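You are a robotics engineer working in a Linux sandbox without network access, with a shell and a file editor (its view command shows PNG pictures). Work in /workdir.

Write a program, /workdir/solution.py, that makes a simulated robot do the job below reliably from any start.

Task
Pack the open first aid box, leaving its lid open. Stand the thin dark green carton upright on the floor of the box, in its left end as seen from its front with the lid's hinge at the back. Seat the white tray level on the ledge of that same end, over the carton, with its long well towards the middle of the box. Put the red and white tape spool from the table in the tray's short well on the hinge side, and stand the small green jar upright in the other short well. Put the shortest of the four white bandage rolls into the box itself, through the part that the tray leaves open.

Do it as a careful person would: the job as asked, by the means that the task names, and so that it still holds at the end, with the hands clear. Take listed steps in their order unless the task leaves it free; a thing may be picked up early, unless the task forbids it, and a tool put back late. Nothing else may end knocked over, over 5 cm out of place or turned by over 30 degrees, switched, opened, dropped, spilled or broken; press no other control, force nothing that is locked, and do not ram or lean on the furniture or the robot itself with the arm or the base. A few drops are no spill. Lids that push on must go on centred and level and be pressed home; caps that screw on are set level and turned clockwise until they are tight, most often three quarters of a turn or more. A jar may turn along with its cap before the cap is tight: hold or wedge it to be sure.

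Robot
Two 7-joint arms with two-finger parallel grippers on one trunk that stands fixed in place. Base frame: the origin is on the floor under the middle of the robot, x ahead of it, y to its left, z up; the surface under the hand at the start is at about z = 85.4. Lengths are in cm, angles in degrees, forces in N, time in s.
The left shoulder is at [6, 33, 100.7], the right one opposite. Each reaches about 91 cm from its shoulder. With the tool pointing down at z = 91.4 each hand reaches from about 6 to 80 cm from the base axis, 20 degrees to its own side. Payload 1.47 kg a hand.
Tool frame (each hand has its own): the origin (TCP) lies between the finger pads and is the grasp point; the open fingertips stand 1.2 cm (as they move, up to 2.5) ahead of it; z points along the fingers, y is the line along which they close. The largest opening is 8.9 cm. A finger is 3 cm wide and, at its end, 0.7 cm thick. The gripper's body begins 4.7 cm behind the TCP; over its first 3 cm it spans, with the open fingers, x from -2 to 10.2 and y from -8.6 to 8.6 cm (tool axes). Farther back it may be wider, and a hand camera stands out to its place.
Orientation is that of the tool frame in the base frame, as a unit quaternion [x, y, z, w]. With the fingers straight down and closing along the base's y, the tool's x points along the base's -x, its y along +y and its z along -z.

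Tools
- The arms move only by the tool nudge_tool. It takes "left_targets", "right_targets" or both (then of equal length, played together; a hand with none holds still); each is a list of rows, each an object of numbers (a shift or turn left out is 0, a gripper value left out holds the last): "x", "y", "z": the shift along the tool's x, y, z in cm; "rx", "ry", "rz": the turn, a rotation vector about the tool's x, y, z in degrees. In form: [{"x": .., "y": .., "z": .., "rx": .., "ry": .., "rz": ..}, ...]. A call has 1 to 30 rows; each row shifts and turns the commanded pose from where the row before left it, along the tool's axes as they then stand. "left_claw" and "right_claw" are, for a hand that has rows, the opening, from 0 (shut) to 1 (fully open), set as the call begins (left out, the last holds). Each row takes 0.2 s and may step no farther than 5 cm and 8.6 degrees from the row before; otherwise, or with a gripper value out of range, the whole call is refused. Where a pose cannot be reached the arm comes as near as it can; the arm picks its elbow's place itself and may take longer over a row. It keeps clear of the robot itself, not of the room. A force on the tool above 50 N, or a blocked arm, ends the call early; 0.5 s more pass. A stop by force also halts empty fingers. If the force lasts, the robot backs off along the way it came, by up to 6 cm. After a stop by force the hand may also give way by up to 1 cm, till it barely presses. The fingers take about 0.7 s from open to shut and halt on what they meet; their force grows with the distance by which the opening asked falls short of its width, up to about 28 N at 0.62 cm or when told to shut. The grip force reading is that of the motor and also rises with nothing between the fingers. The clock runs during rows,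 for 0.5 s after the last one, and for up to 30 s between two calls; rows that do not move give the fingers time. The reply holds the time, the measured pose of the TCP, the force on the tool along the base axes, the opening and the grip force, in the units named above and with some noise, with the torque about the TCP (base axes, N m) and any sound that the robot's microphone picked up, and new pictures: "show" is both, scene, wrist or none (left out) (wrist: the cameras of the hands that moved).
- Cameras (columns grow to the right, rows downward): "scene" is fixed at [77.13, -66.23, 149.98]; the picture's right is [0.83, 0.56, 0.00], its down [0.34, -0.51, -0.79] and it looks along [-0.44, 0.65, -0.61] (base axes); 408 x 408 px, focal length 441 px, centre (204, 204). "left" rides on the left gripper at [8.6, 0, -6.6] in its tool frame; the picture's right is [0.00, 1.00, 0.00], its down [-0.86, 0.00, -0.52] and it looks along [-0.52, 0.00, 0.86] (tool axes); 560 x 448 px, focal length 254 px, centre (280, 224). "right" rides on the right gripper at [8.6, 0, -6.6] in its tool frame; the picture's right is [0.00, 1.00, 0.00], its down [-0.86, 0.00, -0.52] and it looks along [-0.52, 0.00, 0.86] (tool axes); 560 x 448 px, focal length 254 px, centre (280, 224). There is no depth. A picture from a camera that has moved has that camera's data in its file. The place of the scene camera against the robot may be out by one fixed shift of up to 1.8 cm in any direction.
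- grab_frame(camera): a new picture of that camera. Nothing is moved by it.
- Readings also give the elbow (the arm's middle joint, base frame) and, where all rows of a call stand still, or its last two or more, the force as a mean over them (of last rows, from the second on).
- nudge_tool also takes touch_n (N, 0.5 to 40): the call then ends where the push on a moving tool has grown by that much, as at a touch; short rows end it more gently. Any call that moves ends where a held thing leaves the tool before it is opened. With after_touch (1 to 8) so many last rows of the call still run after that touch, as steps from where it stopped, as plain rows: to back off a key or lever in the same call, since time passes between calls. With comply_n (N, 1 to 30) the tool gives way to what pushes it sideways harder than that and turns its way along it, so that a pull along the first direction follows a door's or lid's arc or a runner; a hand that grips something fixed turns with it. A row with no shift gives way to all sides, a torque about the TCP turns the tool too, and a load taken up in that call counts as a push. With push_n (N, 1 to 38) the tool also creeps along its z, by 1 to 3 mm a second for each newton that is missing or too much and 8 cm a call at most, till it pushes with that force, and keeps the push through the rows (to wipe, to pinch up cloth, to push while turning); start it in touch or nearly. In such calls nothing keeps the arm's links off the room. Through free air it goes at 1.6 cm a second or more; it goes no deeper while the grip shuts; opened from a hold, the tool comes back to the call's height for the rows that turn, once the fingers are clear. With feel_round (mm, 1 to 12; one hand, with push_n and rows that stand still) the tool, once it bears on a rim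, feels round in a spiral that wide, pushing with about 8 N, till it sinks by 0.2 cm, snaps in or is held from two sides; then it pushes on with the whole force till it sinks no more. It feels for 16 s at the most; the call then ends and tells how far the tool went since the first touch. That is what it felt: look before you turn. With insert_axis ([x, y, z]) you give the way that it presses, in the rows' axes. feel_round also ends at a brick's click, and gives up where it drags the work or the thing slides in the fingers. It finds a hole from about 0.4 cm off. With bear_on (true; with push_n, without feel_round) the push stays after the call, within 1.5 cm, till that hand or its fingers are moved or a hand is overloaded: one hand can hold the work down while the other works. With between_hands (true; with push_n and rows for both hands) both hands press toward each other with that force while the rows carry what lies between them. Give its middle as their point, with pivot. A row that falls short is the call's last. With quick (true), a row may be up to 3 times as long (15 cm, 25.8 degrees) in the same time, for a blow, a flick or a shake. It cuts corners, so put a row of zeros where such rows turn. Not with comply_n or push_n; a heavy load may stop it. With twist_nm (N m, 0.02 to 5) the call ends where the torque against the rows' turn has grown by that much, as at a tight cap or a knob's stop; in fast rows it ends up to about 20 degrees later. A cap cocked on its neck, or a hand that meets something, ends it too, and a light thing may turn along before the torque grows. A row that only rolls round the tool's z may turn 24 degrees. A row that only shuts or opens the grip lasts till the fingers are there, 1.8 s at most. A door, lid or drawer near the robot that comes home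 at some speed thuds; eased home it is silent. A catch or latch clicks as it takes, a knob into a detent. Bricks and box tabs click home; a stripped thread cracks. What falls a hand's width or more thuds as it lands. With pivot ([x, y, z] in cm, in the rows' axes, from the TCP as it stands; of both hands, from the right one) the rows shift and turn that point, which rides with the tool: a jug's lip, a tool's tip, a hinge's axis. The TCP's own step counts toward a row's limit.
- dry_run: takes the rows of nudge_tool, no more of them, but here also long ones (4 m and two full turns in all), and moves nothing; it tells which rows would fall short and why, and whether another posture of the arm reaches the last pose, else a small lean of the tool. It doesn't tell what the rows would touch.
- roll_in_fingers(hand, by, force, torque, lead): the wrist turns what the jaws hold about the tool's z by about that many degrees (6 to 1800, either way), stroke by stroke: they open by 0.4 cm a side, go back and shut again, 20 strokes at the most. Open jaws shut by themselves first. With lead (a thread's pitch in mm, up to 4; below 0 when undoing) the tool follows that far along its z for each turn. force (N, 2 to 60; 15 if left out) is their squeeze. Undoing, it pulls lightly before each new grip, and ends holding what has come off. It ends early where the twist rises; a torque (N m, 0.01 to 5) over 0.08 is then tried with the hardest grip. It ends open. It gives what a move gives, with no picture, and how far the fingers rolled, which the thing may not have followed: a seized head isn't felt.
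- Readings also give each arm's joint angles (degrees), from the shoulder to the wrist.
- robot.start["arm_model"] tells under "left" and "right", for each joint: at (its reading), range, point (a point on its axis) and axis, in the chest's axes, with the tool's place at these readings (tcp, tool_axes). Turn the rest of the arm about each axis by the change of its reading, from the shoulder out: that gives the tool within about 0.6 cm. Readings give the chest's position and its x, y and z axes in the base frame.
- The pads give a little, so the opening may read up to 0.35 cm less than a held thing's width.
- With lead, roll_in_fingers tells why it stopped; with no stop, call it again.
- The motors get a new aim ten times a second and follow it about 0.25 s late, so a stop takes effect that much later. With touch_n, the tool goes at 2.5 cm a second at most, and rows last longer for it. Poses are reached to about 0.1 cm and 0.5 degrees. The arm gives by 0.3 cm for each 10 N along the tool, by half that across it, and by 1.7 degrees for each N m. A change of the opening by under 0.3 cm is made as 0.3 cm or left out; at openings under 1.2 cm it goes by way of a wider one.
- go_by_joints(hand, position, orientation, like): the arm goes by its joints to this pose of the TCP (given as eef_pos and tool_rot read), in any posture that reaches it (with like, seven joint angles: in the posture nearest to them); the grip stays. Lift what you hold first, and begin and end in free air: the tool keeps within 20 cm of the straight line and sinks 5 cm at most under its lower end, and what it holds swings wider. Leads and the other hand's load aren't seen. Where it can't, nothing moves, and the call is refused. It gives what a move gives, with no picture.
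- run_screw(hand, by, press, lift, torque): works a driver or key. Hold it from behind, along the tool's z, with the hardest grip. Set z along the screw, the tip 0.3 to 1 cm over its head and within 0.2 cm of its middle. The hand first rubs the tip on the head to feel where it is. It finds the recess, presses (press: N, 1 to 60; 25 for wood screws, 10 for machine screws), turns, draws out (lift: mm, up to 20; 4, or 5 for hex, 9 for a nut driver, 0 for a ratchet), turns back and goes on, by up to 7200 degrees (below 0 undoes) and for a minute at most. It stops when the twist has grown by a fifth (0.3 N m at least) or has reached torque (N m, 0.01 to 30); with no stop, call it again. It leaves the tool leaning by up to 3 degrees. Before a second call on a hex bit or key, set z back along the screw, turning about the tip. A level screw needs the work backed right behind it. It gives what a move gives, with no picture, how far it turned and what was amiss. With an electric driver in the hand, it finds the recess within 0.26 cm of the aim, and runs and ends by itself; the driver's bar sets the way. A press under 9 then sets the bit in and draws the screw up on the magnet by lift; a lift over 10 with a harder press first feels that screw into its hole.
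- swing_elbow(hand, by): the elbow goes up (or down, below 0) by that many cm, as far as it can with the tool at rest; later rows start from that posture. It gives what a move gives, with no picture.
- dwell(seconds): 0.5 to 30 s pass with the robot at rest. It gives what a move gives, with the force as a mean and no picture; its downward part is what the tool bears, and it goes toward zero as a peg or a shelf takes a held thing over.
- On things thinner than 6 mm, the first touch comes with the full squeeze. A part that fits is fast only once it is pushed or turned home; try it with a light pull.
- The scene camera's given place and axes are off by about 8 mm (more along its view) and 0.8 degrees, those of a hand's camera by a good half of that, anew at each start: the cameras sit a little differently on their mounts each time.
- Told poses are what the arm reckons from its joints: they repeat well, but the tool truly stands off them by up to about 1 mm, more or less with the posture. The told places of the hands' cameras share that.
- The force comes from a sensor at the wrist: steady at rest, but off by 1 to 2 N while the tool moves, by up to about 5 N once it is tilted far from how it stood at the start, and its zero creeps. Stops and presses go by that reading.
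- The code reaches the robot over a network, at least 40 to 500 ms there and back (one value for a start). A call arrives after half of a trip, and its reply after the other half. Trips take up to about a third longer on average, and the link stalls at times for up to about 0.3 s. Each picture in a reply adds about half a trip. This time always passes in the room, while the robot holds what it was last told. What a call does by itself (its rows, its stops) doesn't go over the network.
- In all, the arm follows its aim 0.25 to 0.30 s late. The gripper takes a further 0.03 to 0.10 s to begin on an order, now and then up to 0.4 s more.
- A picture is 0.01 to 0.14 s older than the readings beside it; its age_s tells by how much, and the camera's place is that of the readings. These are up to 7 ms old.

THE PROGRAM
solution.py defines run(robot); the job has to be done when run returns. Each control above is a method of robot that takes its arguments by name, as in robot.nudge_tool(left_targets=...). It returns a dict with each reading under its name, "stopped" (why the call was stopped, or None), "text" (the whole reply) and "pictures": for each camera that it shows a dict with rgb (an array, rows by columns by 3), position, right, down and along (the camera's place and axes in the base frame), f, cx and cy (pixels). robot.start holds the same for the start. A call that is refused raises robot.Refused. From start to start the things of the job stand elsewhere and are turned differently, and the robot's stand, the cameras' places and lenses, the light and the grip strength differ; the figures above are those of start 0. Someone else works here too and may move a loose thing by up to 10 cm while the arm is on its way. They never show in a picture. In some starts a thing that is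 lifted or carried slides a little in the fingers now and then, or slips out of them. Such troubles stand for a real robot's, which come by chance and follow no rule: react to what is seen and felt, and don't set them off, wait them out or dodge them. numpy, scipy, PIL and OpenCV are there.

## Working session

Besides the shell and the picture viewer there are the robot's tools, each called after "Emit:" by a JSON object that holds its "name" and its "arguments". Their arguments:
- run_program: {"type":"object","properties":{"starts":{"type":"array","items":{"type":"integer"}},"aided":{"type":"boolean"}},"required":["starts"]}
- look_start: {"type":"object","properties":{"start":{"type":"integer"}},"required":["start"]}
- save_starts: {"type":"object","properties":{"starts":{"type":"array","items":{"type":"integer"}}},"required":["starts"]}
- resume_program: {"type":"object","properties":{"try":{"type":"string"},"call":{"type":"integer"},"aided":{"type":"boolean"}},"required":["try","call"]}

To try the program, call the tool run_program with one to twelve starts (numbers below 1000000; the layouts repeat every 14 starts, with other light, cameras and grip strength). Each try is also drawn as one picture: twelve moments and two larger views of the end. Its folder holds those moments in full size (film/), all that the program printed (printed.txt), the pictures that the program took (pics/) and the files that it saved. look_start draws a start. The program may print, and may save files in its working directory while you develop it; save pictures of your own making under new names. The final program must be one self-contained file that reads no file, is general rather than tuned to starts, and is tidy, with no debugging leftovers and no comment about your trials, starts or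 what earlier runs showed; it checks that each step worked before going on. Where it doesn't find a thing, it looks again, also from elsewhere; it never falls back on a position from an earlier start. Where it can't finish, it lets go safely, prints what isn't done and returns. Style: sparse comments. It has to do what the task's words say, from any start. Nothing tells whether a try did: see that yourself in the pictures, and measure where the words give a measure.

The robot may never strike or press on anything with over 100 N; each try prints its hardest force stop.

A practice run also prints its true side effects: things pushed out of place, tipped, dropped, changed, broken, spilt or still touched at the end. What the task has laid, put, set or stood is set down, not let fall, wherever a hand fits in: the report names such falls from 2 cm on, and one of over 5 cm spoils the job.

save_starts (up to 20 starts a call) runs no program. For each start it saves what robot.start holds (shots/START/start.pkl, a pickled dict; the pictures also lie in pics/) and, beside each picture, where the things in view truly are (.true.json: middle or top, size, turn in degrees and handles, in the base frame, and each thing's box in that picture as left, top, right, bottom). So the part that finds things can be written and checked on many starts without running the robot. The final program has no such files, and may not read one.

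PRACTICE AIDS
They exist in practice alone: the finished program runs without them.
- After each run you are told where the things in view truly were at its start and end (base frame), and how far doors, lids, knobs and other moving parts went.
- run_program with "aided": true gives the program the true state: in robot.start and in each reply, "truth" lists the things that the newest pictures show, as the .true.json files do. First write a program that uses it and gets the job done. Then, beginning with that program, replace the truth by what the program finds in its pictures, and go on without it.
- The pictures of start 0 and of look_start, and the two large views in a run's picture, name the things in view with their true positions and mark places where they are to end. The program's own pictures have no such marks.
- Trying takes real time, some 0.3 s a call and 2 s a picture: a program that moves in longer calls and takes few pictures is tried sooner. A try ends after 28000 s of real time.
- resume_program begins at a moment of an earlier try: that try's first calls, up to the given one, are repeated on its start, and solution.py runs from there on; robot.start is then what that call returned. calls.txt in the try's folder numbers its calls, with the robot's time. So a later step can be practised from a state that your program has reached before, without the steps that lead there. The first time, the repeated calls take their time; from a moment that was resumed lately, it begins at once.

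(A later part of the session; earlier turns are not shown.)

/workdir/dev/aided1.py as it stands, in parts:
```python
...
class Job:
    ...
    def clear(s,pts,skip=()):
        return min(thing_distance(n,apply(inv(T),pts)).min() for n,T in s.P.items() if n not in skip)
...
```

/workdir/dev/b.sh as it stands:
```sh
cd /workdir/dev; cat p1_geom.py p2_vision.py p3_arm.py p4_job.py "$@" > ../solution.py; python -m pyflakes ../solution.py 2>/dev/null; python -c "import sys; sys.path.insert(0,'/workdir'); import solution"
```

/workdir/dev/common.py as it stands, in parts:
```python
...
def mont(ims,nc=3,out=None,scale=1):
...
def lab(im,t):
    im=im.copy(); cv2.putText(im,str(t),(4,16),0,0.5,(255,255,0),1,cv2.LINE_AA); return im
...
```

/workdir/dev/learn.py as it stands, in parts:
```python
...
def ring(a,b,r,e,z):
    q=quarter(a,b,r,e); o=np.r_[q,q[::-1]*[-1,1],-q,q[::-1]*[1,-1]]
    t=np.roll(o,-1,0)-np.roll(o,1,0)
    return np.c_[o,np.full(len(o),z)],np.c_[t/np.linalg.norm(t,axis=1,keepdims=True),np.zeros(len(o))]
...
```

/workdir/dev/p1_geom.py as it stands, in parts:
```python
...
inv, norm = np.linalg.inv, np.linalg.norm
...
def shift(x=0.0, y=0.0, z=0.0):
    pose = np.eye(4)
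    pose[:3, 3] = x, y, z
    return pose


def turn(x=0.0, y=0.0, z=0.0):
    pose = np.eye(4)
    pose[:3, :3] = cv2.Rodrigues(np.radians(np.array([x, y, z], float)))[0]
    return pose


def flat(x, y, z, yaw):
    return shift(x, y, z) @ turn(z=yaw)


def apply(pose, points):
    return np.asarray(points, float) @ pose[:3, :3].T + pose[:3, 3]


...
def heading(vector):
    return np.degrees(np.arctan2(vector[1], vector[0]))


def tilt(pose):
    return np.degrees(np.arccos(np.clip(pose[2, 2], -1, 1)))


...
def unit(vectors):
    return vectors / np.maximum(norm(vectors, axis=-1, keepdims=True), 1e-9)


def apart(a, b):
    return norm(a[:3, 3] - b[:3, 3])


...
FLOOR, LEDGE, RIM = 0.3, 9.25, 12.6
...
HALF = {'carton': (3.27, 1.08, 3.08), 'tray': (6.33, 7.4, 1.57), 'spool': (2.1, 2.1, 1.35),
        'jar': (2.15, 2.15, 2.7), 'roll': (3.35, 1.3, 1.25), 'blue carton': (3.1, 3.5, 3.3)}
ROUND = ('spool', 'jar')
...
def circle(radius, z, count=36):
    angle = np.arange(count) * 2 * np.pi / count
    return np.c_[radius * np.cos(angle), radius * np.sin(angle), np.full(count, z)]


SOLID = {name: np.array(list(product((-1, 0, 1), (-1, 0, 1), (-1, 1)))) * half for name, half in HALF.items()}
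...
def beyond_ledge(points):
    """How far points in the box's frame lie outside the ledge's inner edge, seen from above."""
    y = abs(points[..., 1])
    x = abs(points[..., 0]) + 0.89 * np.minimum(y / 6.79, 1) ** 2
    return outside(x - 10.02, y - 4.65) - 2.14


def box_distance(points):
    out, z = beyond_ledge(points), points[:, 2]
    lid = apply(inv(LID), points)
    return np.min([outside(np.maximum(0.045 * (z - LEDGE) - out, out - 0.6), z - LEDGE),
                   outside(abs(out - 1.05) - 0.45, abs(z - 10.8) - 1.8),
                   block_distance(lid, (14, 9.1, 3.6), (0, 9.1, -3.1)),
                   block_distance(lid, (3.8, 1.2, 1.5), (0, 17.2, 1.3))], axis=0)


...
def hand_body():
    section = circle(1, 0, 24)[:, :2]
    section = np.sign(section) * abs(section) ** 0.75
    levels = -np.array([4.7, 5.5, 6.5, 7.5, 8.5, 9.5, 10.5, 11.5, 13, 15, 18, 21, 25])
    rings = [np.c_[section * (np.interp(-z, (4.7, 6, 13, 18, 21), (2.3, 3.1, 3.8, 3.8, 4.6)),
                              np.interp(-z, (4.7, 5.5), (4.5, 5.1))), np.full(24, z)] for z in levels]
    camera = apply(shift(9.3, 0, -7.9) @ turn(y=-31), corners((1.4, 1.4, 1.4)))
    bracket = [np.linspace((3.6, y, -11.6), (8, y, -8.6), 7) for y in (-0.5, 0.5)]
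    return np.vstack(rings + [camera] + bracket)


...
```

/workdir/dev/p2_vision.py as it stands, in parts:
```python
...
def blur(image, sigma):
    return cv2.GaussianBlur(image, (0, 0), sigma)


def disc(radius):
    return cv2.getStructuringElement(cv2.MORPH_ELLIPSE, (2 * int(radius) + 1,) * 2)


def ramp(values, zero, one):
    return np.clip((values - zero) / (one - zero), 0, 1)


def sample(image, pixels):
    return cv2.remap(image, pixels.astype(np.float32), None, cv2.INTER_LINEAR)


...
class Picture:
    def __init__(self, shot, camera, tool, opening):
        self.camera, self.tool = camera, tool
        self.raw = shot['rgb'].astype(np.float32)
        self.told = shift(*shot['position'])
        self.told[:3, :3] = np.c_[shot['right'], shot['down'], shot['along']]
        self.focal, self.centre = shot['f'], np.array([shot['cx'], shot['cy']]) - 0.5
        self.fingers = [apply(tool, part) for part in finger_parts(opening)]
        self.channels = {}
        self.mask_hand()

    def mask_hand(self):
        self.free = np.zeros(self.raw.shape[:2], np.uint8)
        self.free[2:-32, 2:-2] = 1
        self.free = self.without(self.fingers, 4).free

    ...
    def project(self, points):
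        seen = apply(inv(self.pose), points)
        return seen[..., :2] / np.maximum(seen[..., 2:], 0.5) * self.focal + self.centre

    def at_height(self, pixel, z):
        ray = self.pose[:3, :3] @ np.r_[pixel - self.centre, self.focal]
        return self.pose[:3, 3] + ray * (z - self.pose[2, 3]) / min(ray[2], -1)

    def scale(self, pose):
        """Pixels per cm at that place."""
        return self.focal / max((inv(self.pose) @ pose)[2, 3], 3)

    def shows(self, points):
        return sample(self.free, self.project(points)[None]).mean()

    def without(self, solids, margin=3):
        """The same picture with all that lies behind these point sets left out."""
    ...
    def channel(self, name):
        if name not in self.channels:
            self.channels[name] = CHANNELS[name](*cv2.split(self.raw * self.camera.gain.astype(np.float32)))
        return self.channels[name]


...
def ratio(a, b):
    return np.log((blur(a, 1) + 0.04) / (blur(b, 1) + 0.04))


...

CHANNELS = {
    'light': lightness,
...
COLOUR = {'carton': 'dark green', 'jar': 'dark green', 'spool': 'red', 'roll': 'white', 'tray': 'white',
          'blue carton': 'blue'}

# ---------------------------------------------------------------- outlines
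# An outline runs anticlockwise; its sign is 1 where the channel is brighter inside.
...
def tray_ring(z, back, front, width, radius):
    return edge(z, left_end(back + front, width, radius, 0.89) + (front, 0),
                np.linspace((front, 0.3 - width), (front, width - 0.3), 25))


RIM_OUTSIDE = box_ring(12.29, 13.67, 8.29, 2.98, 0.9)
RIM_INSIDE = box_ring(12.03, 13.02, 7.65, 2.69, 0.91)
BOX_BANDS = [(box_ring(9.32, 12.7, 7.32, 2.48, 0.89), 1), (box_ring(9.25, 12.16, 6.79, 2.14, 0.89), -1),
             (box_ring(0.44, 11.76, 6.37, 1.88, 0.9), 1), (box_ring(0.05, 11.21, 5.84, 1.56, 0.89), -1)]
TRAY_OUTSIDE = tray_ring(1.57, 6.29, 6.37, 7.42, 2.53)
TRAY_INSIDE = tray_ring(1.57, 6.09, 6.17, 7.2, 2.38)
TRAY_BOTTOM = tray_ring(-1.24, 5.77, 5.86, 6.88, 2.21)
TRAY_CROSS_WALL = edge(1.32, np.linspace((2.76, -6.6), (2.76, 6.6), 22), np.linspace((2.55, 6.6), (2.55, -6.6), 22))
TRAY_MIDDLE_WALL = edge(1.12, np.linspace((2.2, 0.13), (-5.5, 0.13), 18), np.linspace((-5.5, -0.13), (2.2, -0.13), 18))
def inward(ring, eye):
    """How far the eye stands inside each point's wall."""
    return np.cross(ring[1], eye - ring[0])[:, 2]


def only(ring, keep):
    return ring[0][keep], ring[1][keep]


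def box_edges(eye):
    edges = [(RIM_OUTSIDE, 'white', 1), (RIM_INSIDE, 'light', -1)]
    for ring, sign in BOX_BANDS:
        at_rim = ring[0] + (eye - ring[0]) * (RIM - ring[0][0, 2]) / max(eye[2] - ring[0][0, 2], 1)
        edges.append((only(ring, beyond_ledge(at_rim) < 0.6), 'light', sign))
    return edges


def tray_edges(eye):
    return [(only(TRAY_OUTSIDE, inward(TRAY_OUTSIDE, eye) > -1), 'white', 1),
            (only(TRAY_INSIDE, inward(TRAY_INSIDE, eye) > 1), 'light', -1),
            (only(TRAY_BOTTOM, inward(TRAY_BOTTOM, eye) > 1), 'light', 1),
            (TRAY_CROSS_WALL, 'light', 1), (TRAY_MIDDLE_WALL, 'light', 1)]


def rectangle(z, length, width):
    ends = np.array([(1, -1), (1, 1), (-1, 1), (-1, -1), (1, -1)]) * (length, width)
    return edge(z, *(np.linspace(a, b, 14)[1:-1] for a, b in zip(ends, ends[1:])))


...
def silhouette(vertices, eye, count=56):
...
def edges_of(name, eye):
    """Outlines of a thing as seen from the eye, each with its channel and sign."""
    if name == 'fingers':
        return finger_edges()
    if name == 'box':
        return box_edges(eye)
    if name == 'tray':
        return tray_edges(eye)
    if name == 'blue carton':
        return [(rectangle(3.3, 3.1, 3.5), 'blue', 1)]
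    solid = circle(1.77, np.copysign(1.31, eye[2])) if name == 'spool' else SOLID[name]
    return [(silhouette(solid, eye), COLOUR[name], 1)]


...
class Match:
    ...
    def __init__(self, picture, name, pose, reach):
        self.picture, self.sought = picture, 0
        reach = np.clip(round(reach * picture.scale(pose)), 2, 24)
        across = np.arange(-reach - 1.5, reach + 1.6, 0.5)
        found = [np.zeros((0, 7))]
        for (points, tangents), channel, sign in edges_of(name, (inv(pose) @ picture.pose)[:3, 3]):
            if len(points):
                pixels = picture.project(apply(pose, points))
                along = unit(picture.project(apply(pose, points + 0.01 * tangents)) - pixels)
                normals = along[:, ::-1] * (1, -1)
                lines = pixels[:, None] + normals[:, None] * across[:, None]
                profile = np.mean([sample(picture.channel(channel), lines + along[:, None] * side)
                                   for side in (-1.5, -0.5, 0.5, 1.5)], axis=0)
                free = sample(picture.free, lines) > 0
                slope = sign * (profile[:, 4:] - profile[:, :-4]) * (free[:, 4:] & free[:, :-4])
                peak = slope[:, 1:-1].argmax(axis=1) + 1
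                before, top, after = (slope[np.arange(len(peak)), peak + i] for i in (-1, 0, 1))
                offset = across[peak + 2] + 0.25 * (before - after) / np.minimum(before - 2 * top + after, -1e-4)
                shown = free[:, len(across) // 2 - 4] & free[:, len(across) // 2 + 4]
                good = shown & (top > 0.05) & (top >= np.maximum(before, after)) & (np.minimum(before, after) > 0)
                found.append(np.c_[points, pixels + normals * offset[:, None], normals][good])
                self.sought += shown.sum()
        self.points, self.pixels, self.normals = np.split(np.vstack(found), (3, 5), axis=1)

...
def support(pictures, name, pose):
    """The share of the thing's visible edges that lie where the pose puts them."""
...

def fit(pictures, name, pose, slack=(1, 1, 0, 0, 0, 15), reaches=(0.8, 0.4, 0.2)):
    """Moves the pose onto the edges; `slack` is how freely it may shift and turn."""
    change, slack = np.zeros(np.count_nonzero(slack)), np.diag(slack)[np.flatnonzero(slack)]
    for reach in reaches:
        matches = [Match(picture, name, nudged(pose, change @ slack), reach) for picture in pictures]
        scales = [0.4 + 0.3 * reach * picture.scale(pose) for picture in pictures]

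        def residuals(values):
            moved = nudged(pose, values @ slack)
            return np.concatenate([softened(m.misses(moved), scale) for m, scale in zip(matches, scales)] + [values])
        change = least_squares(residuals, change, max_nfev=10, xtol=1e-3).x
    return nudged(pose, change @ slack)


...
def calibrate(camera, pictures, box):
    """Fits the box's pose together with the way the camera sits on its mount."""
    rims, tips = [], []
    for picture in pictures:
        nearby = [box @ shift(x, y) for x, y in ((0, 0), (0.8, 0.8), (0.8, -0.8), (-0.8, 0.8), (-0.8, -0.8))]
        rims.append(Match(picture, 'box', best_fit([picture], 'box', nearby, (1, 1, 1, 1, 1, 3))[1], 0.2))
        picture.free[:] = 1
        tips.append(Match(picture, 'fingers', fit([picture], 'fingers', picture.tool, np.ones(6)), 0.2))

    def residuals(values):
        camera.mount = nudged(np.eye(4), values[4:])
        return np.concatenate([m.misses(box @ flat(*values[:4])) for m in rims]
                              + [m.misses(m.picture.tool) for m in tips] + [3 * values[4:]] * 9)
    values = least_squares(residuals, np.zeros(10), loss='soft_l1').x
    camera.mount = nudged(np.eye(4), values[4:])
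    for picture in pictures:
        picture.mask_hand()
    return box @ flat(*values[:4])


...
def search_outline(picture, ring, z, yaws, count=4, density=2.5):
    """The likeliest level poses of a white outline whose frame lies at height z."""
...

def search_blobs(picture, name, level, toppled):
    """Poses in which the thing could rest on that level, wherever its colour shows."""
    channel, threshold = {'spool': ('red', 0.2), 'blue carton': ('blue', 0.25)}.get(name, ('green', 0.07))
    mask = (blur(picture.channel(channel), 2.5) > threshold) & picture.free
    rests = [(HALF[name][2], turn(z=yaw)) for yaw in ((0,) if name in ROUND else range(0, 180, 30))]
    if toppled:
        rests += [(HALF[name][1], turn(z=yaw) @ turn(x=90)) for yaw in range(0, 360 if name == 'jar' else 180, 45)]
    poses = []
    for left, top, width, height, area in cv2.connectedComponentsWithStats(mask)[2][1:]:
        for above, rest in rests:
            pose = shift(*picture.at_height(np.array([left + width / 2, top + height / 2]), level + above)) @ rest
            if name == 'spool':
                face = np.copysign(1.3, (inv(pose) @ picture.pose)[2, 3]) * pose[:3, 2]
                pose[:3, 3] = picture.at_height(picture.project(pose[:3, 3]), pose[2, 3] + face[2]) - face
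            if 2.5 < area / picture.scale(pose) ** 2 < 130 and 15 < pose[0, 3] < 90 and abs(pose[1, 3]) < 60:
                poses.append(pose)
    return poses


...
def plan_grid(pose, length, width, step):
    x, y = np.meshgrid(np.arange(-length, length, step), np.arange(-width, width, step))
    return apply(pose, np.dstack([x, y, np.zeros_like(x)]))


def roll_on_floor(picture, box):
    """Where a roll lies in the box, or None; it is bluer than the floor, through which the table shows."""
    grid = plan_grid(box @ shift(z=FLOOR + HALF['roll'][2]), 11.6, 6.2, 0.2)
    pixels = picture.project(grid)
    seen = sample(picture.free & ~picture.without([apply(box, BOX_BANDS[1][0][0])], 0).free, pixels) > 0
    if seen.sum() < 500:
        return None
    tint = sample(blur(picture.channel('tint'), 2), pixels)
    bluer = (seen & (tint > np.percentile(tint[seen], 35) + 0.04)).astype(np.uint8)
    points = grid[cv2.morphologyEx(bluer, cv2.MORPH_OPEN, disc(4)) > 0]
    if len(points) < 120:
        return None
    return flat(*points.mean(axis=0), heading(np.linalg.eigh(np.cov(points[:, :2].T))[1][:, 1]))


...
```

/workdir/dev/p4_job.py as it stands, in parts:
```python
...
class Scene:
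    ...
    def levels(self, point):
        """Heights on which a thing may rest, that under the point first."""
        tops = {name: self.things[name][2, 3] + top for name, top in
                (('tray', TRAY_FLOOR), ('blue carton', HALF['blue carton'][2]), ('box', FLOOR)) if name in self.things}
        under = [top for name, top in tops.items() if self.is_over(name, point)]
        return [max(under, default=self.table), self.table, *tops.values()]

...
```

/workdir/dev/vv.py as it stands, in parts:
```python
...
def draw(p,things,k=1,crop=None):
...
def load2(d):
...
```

View /workdir/dev/v/b.png

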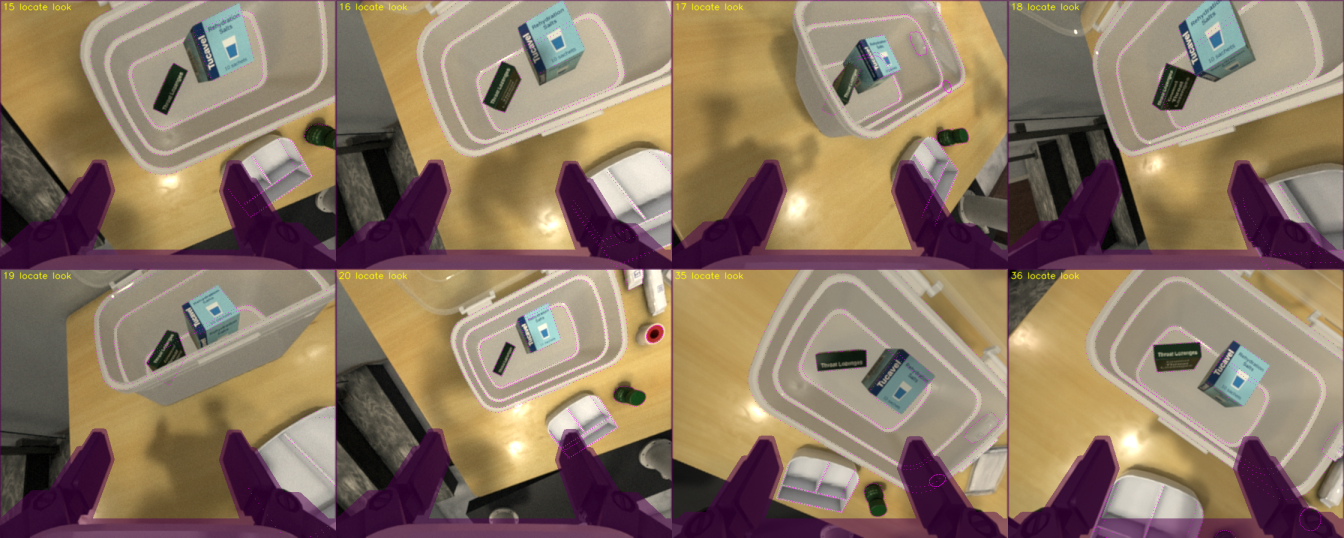

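View /workdir/dev/v/a.png

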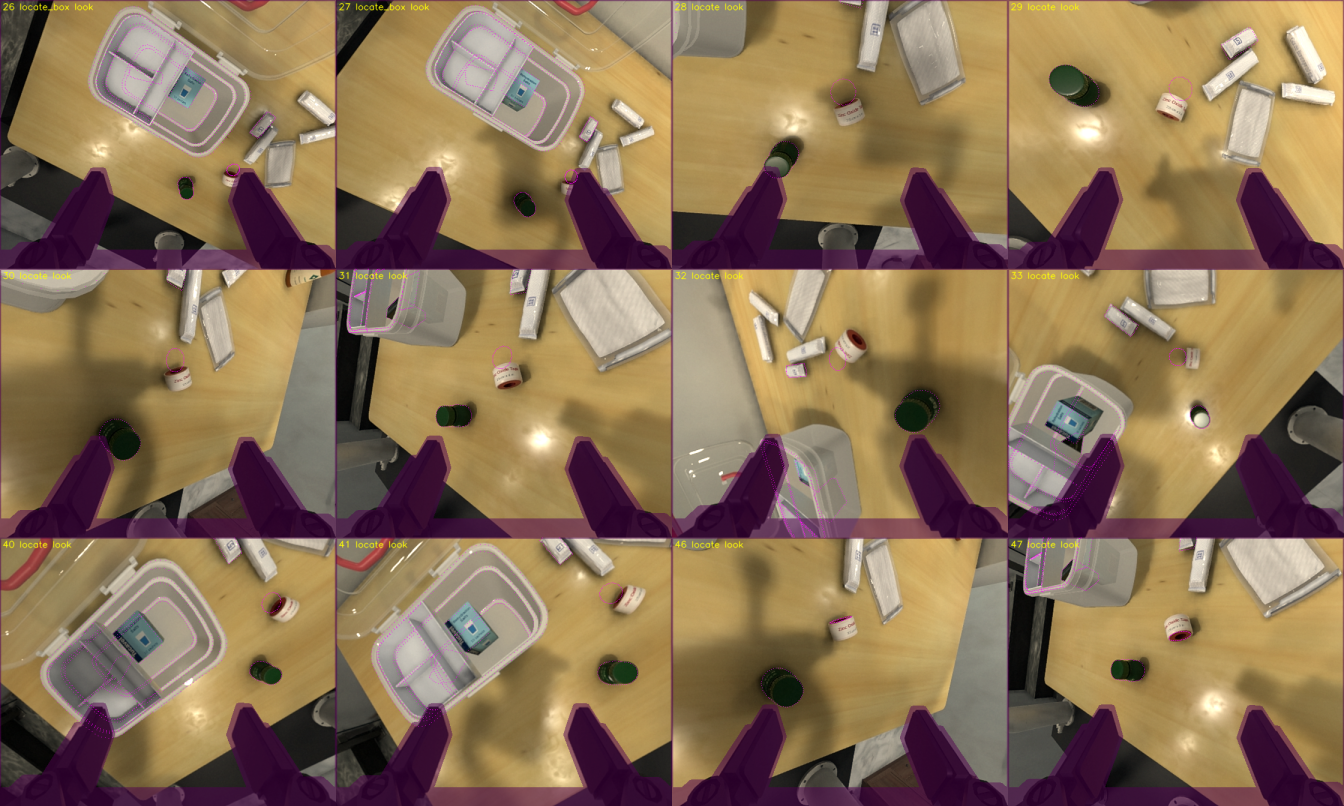

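```bash
cd /workdir/dev; cat > t15.py <<'E'
from vv import *
g=lambda a,lo,hi:np.dstack([(ramp(a,lo,hi)*255).astype('u1')]*3)
ps=load2('011_start33'); print([(i,p.tag) for i,p in enumerate(ps)][18:30])
q=load2('011_start40'); r=load2('011_start39')
print([t for t in load2('010_start28')[20].truth if t['name']=='white tray'])
ims=[]
for p in [ps[22],ps[24],ps[26],r[40]]: ims+=[draw(p,[]),g(blur(p.channel('tint'),1.5),-.35,.1)]
for p in q[15],q[35]: ims+=[draw(p,[]),g(blur(p.channel('green'),2.5),0,.14)]
mont(ims,4,'v/a.png',.62)
E
python t15.py
```

```text
[(18, 'pick follow'), (19, 'pick follow'), (20, 'locate_box look'), (21, 'locate_box look'), (22, 'locate look'), (23, 'locate look'), (24, 'locate look'), (25, 'locate look'), (26, 'locate look'), (27, 'locate look'), (28, 'locate look'), (29, 'locate look')]
[{'name': 'white tray', 'centre': [33.2, -4.7, 87.3], 'size': [12.7, 14.8, 3.1], 'yaw': 34.0, 'tilt': 0, 'foot_top_z': [85.8, 88.9]}]
```

View /workdir/dev/v/a.png

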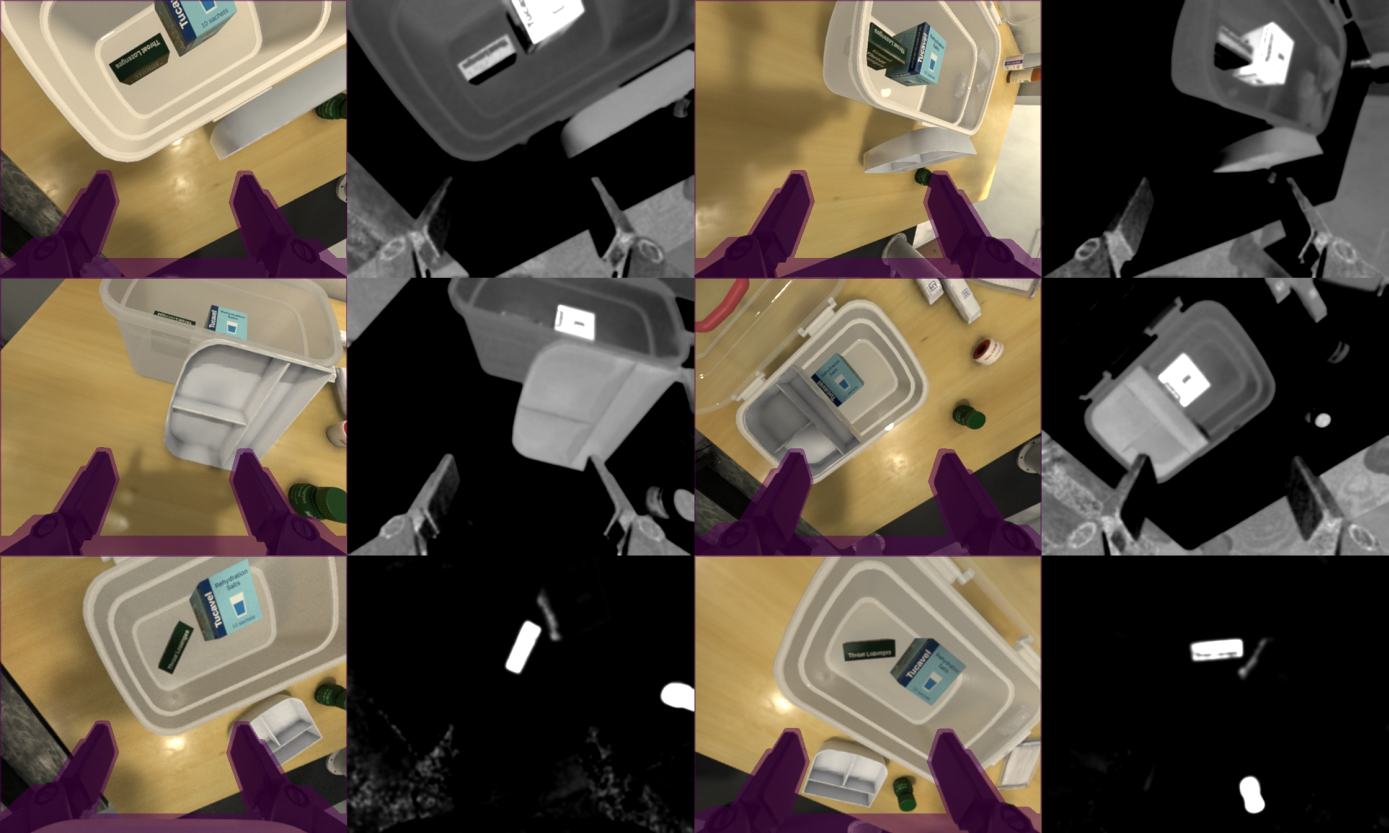

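```bash
cd /workdir/dev; cat > t15.py <<'E'
from vv import *
g=lambda a,lo,hi:np.dstack([(ramp(a,lo,hi)*255).astype('u1')]*3)
ims=[]
for d,ks in(('011_start40',(15,16,35,8,9)),('011_start35',(8,9)),('010_start28',(8,9))):
  q=load2(d)
  for k in ks:
    p=q[k]; T=fit([p],'carton',p.things['carton']); s=support([p],'carton',T); print(d,k,round(s,2),p.camera.gain*170)
    c=tuple(map(float,p.project(T[:3,3]).round()))
    up=lambda a:cv2.resize(cv2.getRectSubPix(a,(111,111),c),None,fx=2,fy=2,interpolation=cv2.INTER_CUBIC)
    ims+=[lab(draw(p,[('carton',T)],2,(T,222)),f'{k} {s:.2f}'),up(g(p.channel('dark green'),0,.6))]
mont(ims,6,'v/a.png')
E
python t15.py
```

```text
011_start40 15 0.5 [1.39 1.24 1.06]
011_start40 16 0.66 [1.39 1.24 1.06]
011_start40 35 0.55 [1.25 1.15 0.98]
011_start40 8 0.64 [1.39 1.24 1.06]
011_start40 9 0.62 [1.39 1.24 1.06]
011_start35 8 0.66 [1.08 0.99 0.77]
011_start35 9 0.64 [1.08 0.99 0.77]
010_start28 8 0.66 [1.59 1.45 1.28]
010_start28 9 0.64 [1.59 1.45 1.28]
```

View /workdir/dev/v/a.png

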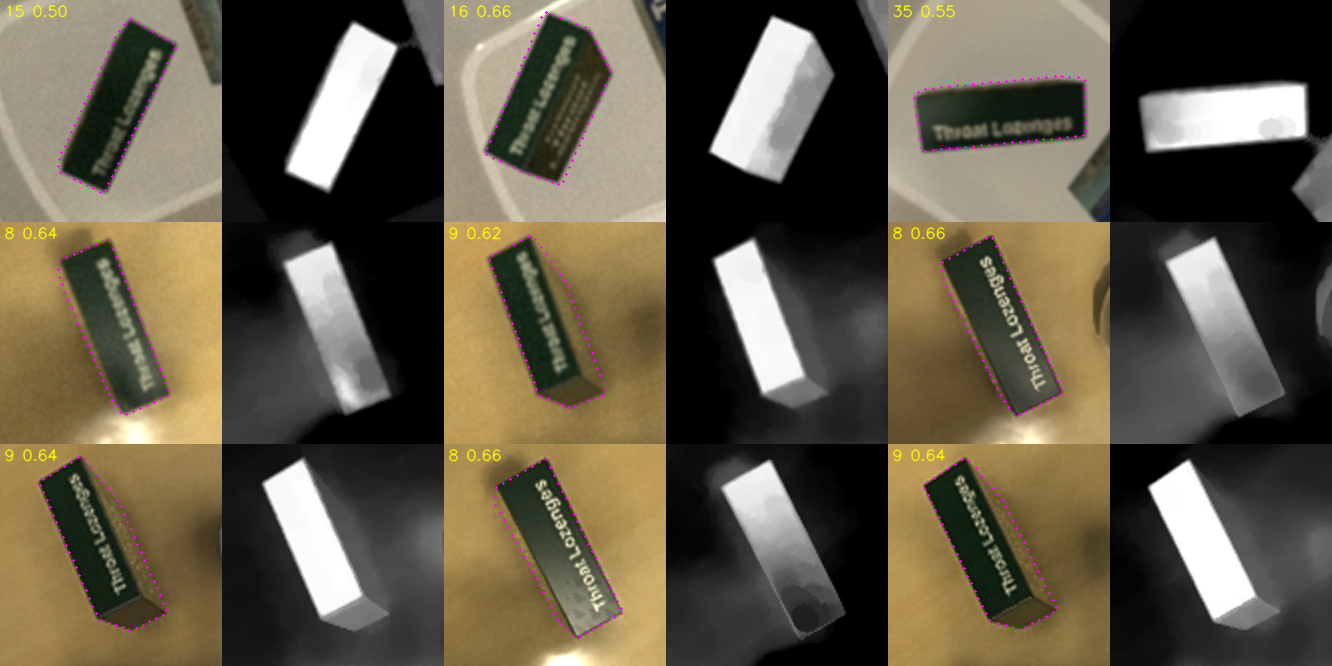

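```bash
cd /workdir/dev; cat > t15.py <<'E'
from vv import *
for d in sorted(glob.glob('../runs/01[01]_*')):
    ps=load2(d); o=[]
    for p in ps[2],ps[6],ps[-1]:
        B=ps[8].things['box']
        t=sample(blur(p.channel('tint'),1.5),p.project(plan_grid(B@shift(z=12),12,7,.3)))
        o+=list(np.percentile(t,[25,50,70]))
    t=sample(blur(p.channel('tint'),1.5),p.project(plan_grid(p.things['tray'],5,6,.3)))
    print(d[-8:],np.array(o),p.hand,np.percentile(t,[2,50,98]))
E
python t15.py
```

```text
_start28 [-0.22 -0.2  -0.19 -0.21 -0.19 -0.19 -0.21 -0.12 -0.1 ] right [-1.33 -0.1  -0.05]
_start30 [-0.19 -0.17 -0.16 -0.19 -0.17 -0.17 -0.17 -0.07 -0.05] right [-1.3  -0.05  0.04]
_start29 [-0.18 -0.17 -0.16 -0.23 -0.21 -0.21 -0.16 -0.07 -0.06] right [-1.25 -0.07  0.02]
_start31 [-0.25 -0.23 -0.22 -0.24 -0.23 -0.22 -0.23 -0.12 -0.1 ] right [-1.37 -0.1  -0.06]
_start32 [-0.21 -0.2  -0.19 -0.21 -0.2  -0.19 -0.2  -0.1  -0.08] left [-1.23 -0.09 -0.02]
_start33 [-0.22 -0.2  -0.19 -0.23 -0.21 -0.2  -0.22 -0.2  -0.18] right [-0.69 -0.21 -0.07]
_start34 [-0.2  -0.19 -0.18 -0.22 -0.2  -0.2  -0.18 -0.09 -0.07] right [-1.25 -0.08  0.02]
_start35 [-0.19 -0.17 -0.16 -0.2  -0.18 -0.17 -0.17 -0.09 -0.08] right [-1.22 -0.09  0.05]
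_start36 [-0.18 -0.16 -0.16 -0.21 -0.2  -0.19 -0.2  -0.1  -0.08] left [-1.25 -0.09 -0.02]
_start37 [-0.19 -0.18 -0.17 -0.21 -0.2  -0.19 -0.18 -0.08 -0.07] right [-1.25 -0.07 -0.  ]
_start38 [-0.19 -0.17 -0.16 -0.21 -0.19 -0.19 -0.17 -0.08 -0.05] right [-1.24 -0.06  0.06]
_start39 [-0.19 -0.18 -0.17 -0.2  -0.19 -0.18 -0.19 -0.09 -0.07] right [-1.28 -0.07  0.06]
_start40 [-0.19 -0.17 -0.16 -0.2  -0.18 -0.17 -0.17 -0.07 -0.05] right [-1.22 -0.06  0.04]
_start41 [-0.19 -0.17 -0.16 -0.21 -0.2  -0.19 -0.17 -0.08 -0.06] right [-1.23 -0.07  0.01]
```

```bash
cd /workdir/dev; mkdir -p old; cp p?_*.py old/; python - <<'E'
s=open('p1_geom.py').read()
s=s.replace('''def box_distance(points):''','''def behind_walls(points, eye):
    """Tells which points in the box's frame are hidden from the eye by its walls."""
    at_rim = beyond_ledge(points + (eye - points) * (RIM - points[..., 2:]) / np.maximum(eye[2] - points[..., 2:], 1))
    return (points[..., 2] < RIM - 0.7) & np.where(beyond_ledge(points) < 0.8, at_rim > 0.6, at_rim < 1.6)


def box_distance(points):''')
s=s.replace("13, 15, 18, 21, 25])","13, 15, 18, 21, 25, 29, 33])")
open('p1_geom.py','w').write(s)

s=open('p2_vision.py').read()
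s=s.replace('''        self.channels = {}
        self.mask_hand()
''','''        self.channels, self.box = {}, None
        self.mask_hand()
''')
s=s.replace('''    def shows(self, points):
        return sample(self.free, self.project(points)[None]).mean()
''','''    def walled_off(self, points):
        if self.box is None:
            return np.zeros(points.shape[:-1], bool)
        return behind_walls(apply(inv(self.box), points), (inv(self.box) @ self.pose)[:3, 3])

    def shows(self, points):
        return (sample(self.free, self.project(points)) > 0) & ~self.walled_off(points)
''')
s=s.replace('''    return cv2.remap(image, pixels.astype(np.float32), None, cv2.INTER_LINEAR)
''','''    rows = pixels.reshape(-1, *pixels.shape[-2:]).astype(np.float32)
    return cv2.remap(image, rows, None, cv2.INTER_LINEAR).reshape(pixels.shape[:-1])
''')
a=s.index('CHANNELS = {'); b=s.index('# ---------------------------------------------------------------- outlines')
s=s[:a]+'''def whiteness(r, g, b):
    return 1.5 * ramp((b - 0.55 * r) / (b + 0.25), 0, 0.5)


def redness(r, g, b):
    return 0.6 * ramp(ratio(r, g), 0.25, 1.0)


def blueness(r, g, b):
    return 0.5 * ramp(ratio(b, r), -0.04, 0.2) * ramp(g, 0.1, 0.2)


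def coolness(r, g, b):
    """High for the tray, which is bluer than the box, and low again for the blue carton."""
    return 0.4 * ramp(ratio(b, r), BOX_TINT, BOX_TINT + 0.11) * ramp(ratio(b, r), 0.25, 0.1)


BOX_TINT = -0.19
CHANNELS = {'light': lightness, 'white': whiteness, 'green': greenness, 'dark green': dark_green, 'red': redness,
            'blue': blueness, 'cool': coolness, 'tint': lambda r, g, b: ratio(b, r),
            'cool white': lambda *rgb: coolness(*rgb) + np.minimum(whiteness(*rgb), 0.5),
            'red or white': lambda *rgb: np.maximum(redness(*rgb), whiteness(*rgb))}


'''+s[b:]
a=s.index('def box_edges'); b=s.index('def rectangle')
s=s[:a]+'''def box_edges(eye):
    return [(RIM_OUTSIDE, 'white', 1), (RIM_INSIDE, 'light', -1),
            *((only(ring, ~behind_walls(ring[0], eye)), 'light', sign) for ring, sign in BOX_BANDS)]


def tray_edges(eye):
    outline = silhouette(TRAY_HULL, eye, 100), 'cool white', 1
    if eye[2] < 5:
        return [outline]
    return [outline, (only(TRAY_INSIDE, inward(TRAY_INSIDE, eye) > 1), 'light', -1),
            (only(TRAY_BOTTOM, inward(TRAY_BOTTOM, eye) > 1), 'light', 1),
            (TRAY_CROSS_WALL, 'light', 1), (TRAY_MIDDLE_WALL, 'light', 1)]


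'''+s[b:]
s=s.replace('''TRAY_CROSS_WALL = edge''','''TRAY_HULL = np.r_[TRAY_OUTSIDE[0], tray_ring(-1.5, 5.95, 6.04, 7.08, 2.35)[0]]
TRAY_CROSS_WALL = edge''')
s=s.replace('''    solid = circle(1.77, np.copysign(1.31, eye[2])) if name == 'spool' else SOLID[name]
    return [(silhouette(solid, eye), COLOUR[name], 1)]
''','''    if name == 'spool' and abs(unit(eye)[2]) > 0.55:
        return [(silhouette(circle(1.77, np.copysign(1.31, eye[2])), eye), 'red', 1)]
    solid = SOLID[name]
    if name == 'carton':
        # A face that is seen at a grazing angle mirrors its surroundings.
        solid = solid[(np.sign(solid) * (eye - solid)).max(axis=1) > 0.22 * norm(eye) - 4 * (norm(eye) < 8)]
    return [(silhouette(solid, eye), {'spool': 'red or white', 'roll': 'white'}.get(name, 'dark green'), 1)]
''')
s=s.replace('''free[:, len(across) // 2 + 4]
''','''free[:, len(across) // 2 + 4]
                shown &= ~picture.walled_off(apply(pose, points))
''')
s=s.replace('''def fit(pictures, name, pose, slack=(1, 1, 0, 0, 0, 15), reaches=(0.8, 0.4, 0.2)):''','''LEVEL, LOOSE = (1, 1, 0, 0, 0, 15), (1, 1, 1, 15, 15, 15)


def fit(pictures, name, pose, slack, reaches=(0.8, 0.4, 0.2)):''')
s=s.replace('''    for picture in pictures:
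        picture.mask_hand()
    return box @ flat(*values[:4])
''','''    inside = plan_grid(box @ shift(z=RIM), 12, 7, 0.3)
    tint = np.median([sample(picture.channel('tint'), picture.project(inside)) for picture in pictures])
    camera.gain *= np.exp((tint - BOX_TINT) * np.array([0.53, 0, -0.53]))
    for picture in pictures:
        picture.channels.clear()
        picture.mask_hand()
    return box @ flat(*values[:4])
''')
a=s.index('def search_blobs'); b=s.index('def roll_on_floor')
s=s[:a]+'''def search_blobs(picture, name, level):
    """Poses in which the thing could stand or lie on that level, wherever its colour shows."""
    channel, threshold = {'spool': ('red', 0.04), 'blue carton': ('blue', 0.25)}.get(name, ('green', 0.07))
    mask = (blur(picture.channel(channel), 2.5) > threshold) & picture.free
    rests = [(HALF[name][2], turn(z=yaw)) for yaw in ((0,) if name in ROUND else range(0, 180, 30))]
    if name != 'blue carton':
        rests += [(HALF[name][1], turn(z=yaw) @ turn(x=90)) for yaw in range(0, 180, 45)]
    if name == 'jar':
        rests += [(above, rest @ turn(x=180)) for above, rest in rests]
    if name == 'spool':
        mask = cv2.morphologyEx(mask, cv2.MORPH_CLOSE, disc(7))
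    poses = []
    for left, top, width, height, area in cv2.connectedComponentsWithStats(mask)[2][1:]:
        for above, rest in rests:
            pose = shift(*picture.at_height(np.array([left + width / 2, top + height / 2]), level + above)) @ rest
            if 2.5 < area / picture.scale(pose) ** 2 < 130 and 15 < pose[0, 3] < 90 and abs(pose[1, 3]) < 60:
                poses.append(pose)
    return poses


def guesses(pictures, name, levels):
    """Poses in which the thing may be resting on one of these levels."""
    for picture, level in product(pictures, levels):
        if name == 'box':
            yield from search_outline(picture, RIM_OUTSIDE, level, np.arange(-180, 0, 3), 2)
        elif name == 'tray':
            yield from search_outline(picture, TRAY_OUTSIDE, level + HALF[name][2], np.arange(0, 360, 5), 4)
        elif name == 'roll':
            yield from search_outline(picture, rectangle(0, 3.35, 1.38), level + HALF[name][2], np.arange(-90, 90, 10), 4)
        else:
            yield from search_blobs(picture, name, level)


def tumbled_tray(pictures, near, count=4000):
    """Poses of any tilt around that point in which the tray stays within its colour in all the pictures."""
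    gaps, random = [], np.random.default_rng(len(pictures))
    for picture in pictures:
        beside = picture.without([apply(picture.box, SOLID['box'])]).free > 0
        mask = (blur(picture.channel('cool'), 1.5) > 0.2) | (beside & (picture.channel('white') > 0.25))
        gap = cv2.distanceTransform(1 - cv2.morphologyEx(mask.astype(np.uint8), cv2.MORPH_OPEN, disc(3)), cv2.DIST_L2, 3)
        gaps.append(gap / picture.scale(shift(*near)))

    def cost(places, turns):
        points = TRAY_HULL[::6] @ turns.transpose(0, 2, 1) + places[:, None]
        local = apply(inv(pictures[0].box), points)
        sunk = np.minimum(box_distance(local.reshape(-1, 3)).reshape(len(places), -1), local[..., 2])
        misses = [np.where(p.shows(points), np.minimum(sample(gap, p.project(points)), 5), 0.4) for p, gap in zip(pictures, gaps)]
        return (np.mean(misses, axis=0) - np.minimum(sunk, 0)).mean(axis=1)

    places = near + random.uniform(-1, 1, (count, 3)) * (15, 15, 8)
    turns = Rotation.from_quat(random.normal(size=(count, 4))).as_matrix()
    costs = cost(places, turns)
    for spread in np.geomspace(2, 0.1, 150):
        trial = (places + spread * random.normal(size=places.shape),
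                 Rotation.from_rotvec(spread / 6 * random.normal(size=places.shape)).as_matrix() @ turns)
        trial_costs = cost(*trial)
        better = trial_costs < costs
        places[better], turns[better], costs[better] = trial[0][better], trial[1][better], trial_costs[better]
        keep = costs.argsort()[:max(int(0.95 * len(costs)), 60)]
        places, turns, costs = places[keep], turns[keep], costs[keep]
    # Its outline hardly tells which way round it is.
    for place, rotation in zip(places[:4], Rotation.from_matrix(turns).as_rotvec(degrees=True)):
        for yaw, flip in product(range(0, 360, 90), (0, 180)):
            yield shift(*place) @ turn(*rotation) @ turn(z=yaw) @ turn(x=flip)


def find(pictures, name, poses, slack=LEVEL, least=0.66):
    """Fits the thing from each of these poses; returns the best fit, or None if none has that much support."""
    tried, best = [], None
    for guess in poses:
        if any(apart(guess, other) < 1 and abs(guess - other)[:3, :3].max() < 0.1 for other in tried):
            continue
        tried.append(guess)
        views = [picture for picture in pictures if picture.shows(apply(guess, SOLID[name])).mean() > 0.6]
        if len(views) > (slack is LOOSE):
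            pose = fit(views, name, guess, slack, (1.4, 0.7, 0.3, 0.2))
            score = support(views, name, pose) - 0.08 * (tilt(pose) > 45) - 0.1 * (len(views) < len(pictures[:2]))
            if score > least:
                best, least = pose, score
    return best


def top_by_print(pictures, carton):
    """Turns a lying carton's frame so that z points to its top, where the first white line of print is."""
    line = list(product(np.arange(-1.5, 1.6, 0.1), [np.copysign(1.1, carton[2, 1])], np.arange(1.8, 2.4, 0.1)))
    return max((carton @ turn(y=angle) for angle in range(0, 360, 90)),
               key=lambda pose: np.mean([sample(p.channel('light'), p.project(apply(pose, line))) for p in pictures]))


def plan_grid(pose, length, width, step):
    x, y = np.meshgrid(np.arange(-length, length, step), np.arange(-width, width, step))
    return apply(pose, np.dstack([x, y, np.zeros_like(x)]))


'''+s[b:]
open('p2_vision.py','w').write(s)
E
cat > t16.py <<'E'
import vv
from vv import *
ps=load2('011_start33'); 
for n in(2,4,6):
    q=ps[22:22+n]
    for p in q: p.box=p.things['box']
    near=np.r_[q[0].things['tray'][:2,3],q[0].table+8]; t0=time.time()
    G=list(tumbled_tray(q,near)); t1=time.time()
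    print(n,[g[:3,3] for g in G[::8]],[round(tilt(g)) for g in G[::8]],t1-t0)
    T=find(q,'tray',G,LOOSE,.2); print(T[:3,3],tilt(T),heading(T[:,0]),[round(support([p],'tray',T),2) for p in q],time.time()-t1)
mont([draw(p,[('tray',T)]) for p in q],3,'v/a.png',.8)
E
python t16.py
```

```text
2 [array([48.6 , -9.12, 92.26]), array([48.73, -8.81, 92.6 ]), array([49.29, -8.6 , 91.77]), array([48.8 , -8.56, 91.38])] [119, 59, 69, 61] 1.1906836032867432
[48.29 -7.29 92.03] 121.26222996111287 -93.25273784588775 [np.float64(0.93), np.float64(0.76)] 0.9255106449127197
4 [array([48.69, -7.12, 92.31]), array([48.77, -7.32, 92.37]), array([ 48.93, -11.78,  92.2 ]), array([48.54, -7.5 , 92.5 ])] [60, 60, 64, 118] 1.9114124774932861
[48.31 -6.94 92.06] 121.21751148518955 -92.7964048128651 [np.float64(0.88), np.float64(0.54), np.float64(0.89), np.float64(0.86)] 0.9846808910369873
6 [array([48.58, -7.17, 92.16]), array([48.64, -7.09, 92.24]), array([48.6 , -7.33, 92.11]), array([48.79, -7.2 , 92.25])] [59, 61, 60, 61] 2.550373077392578
[48.28 -7.27 92.  ] 121.3627046778641 -93.18173290345719 [np.float64(0.94), np.float64(0.76), np.float64(0.86), np.float64(0.63), np.float64(0.64), np.float64(0.86)] 0.7721779346466064
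```

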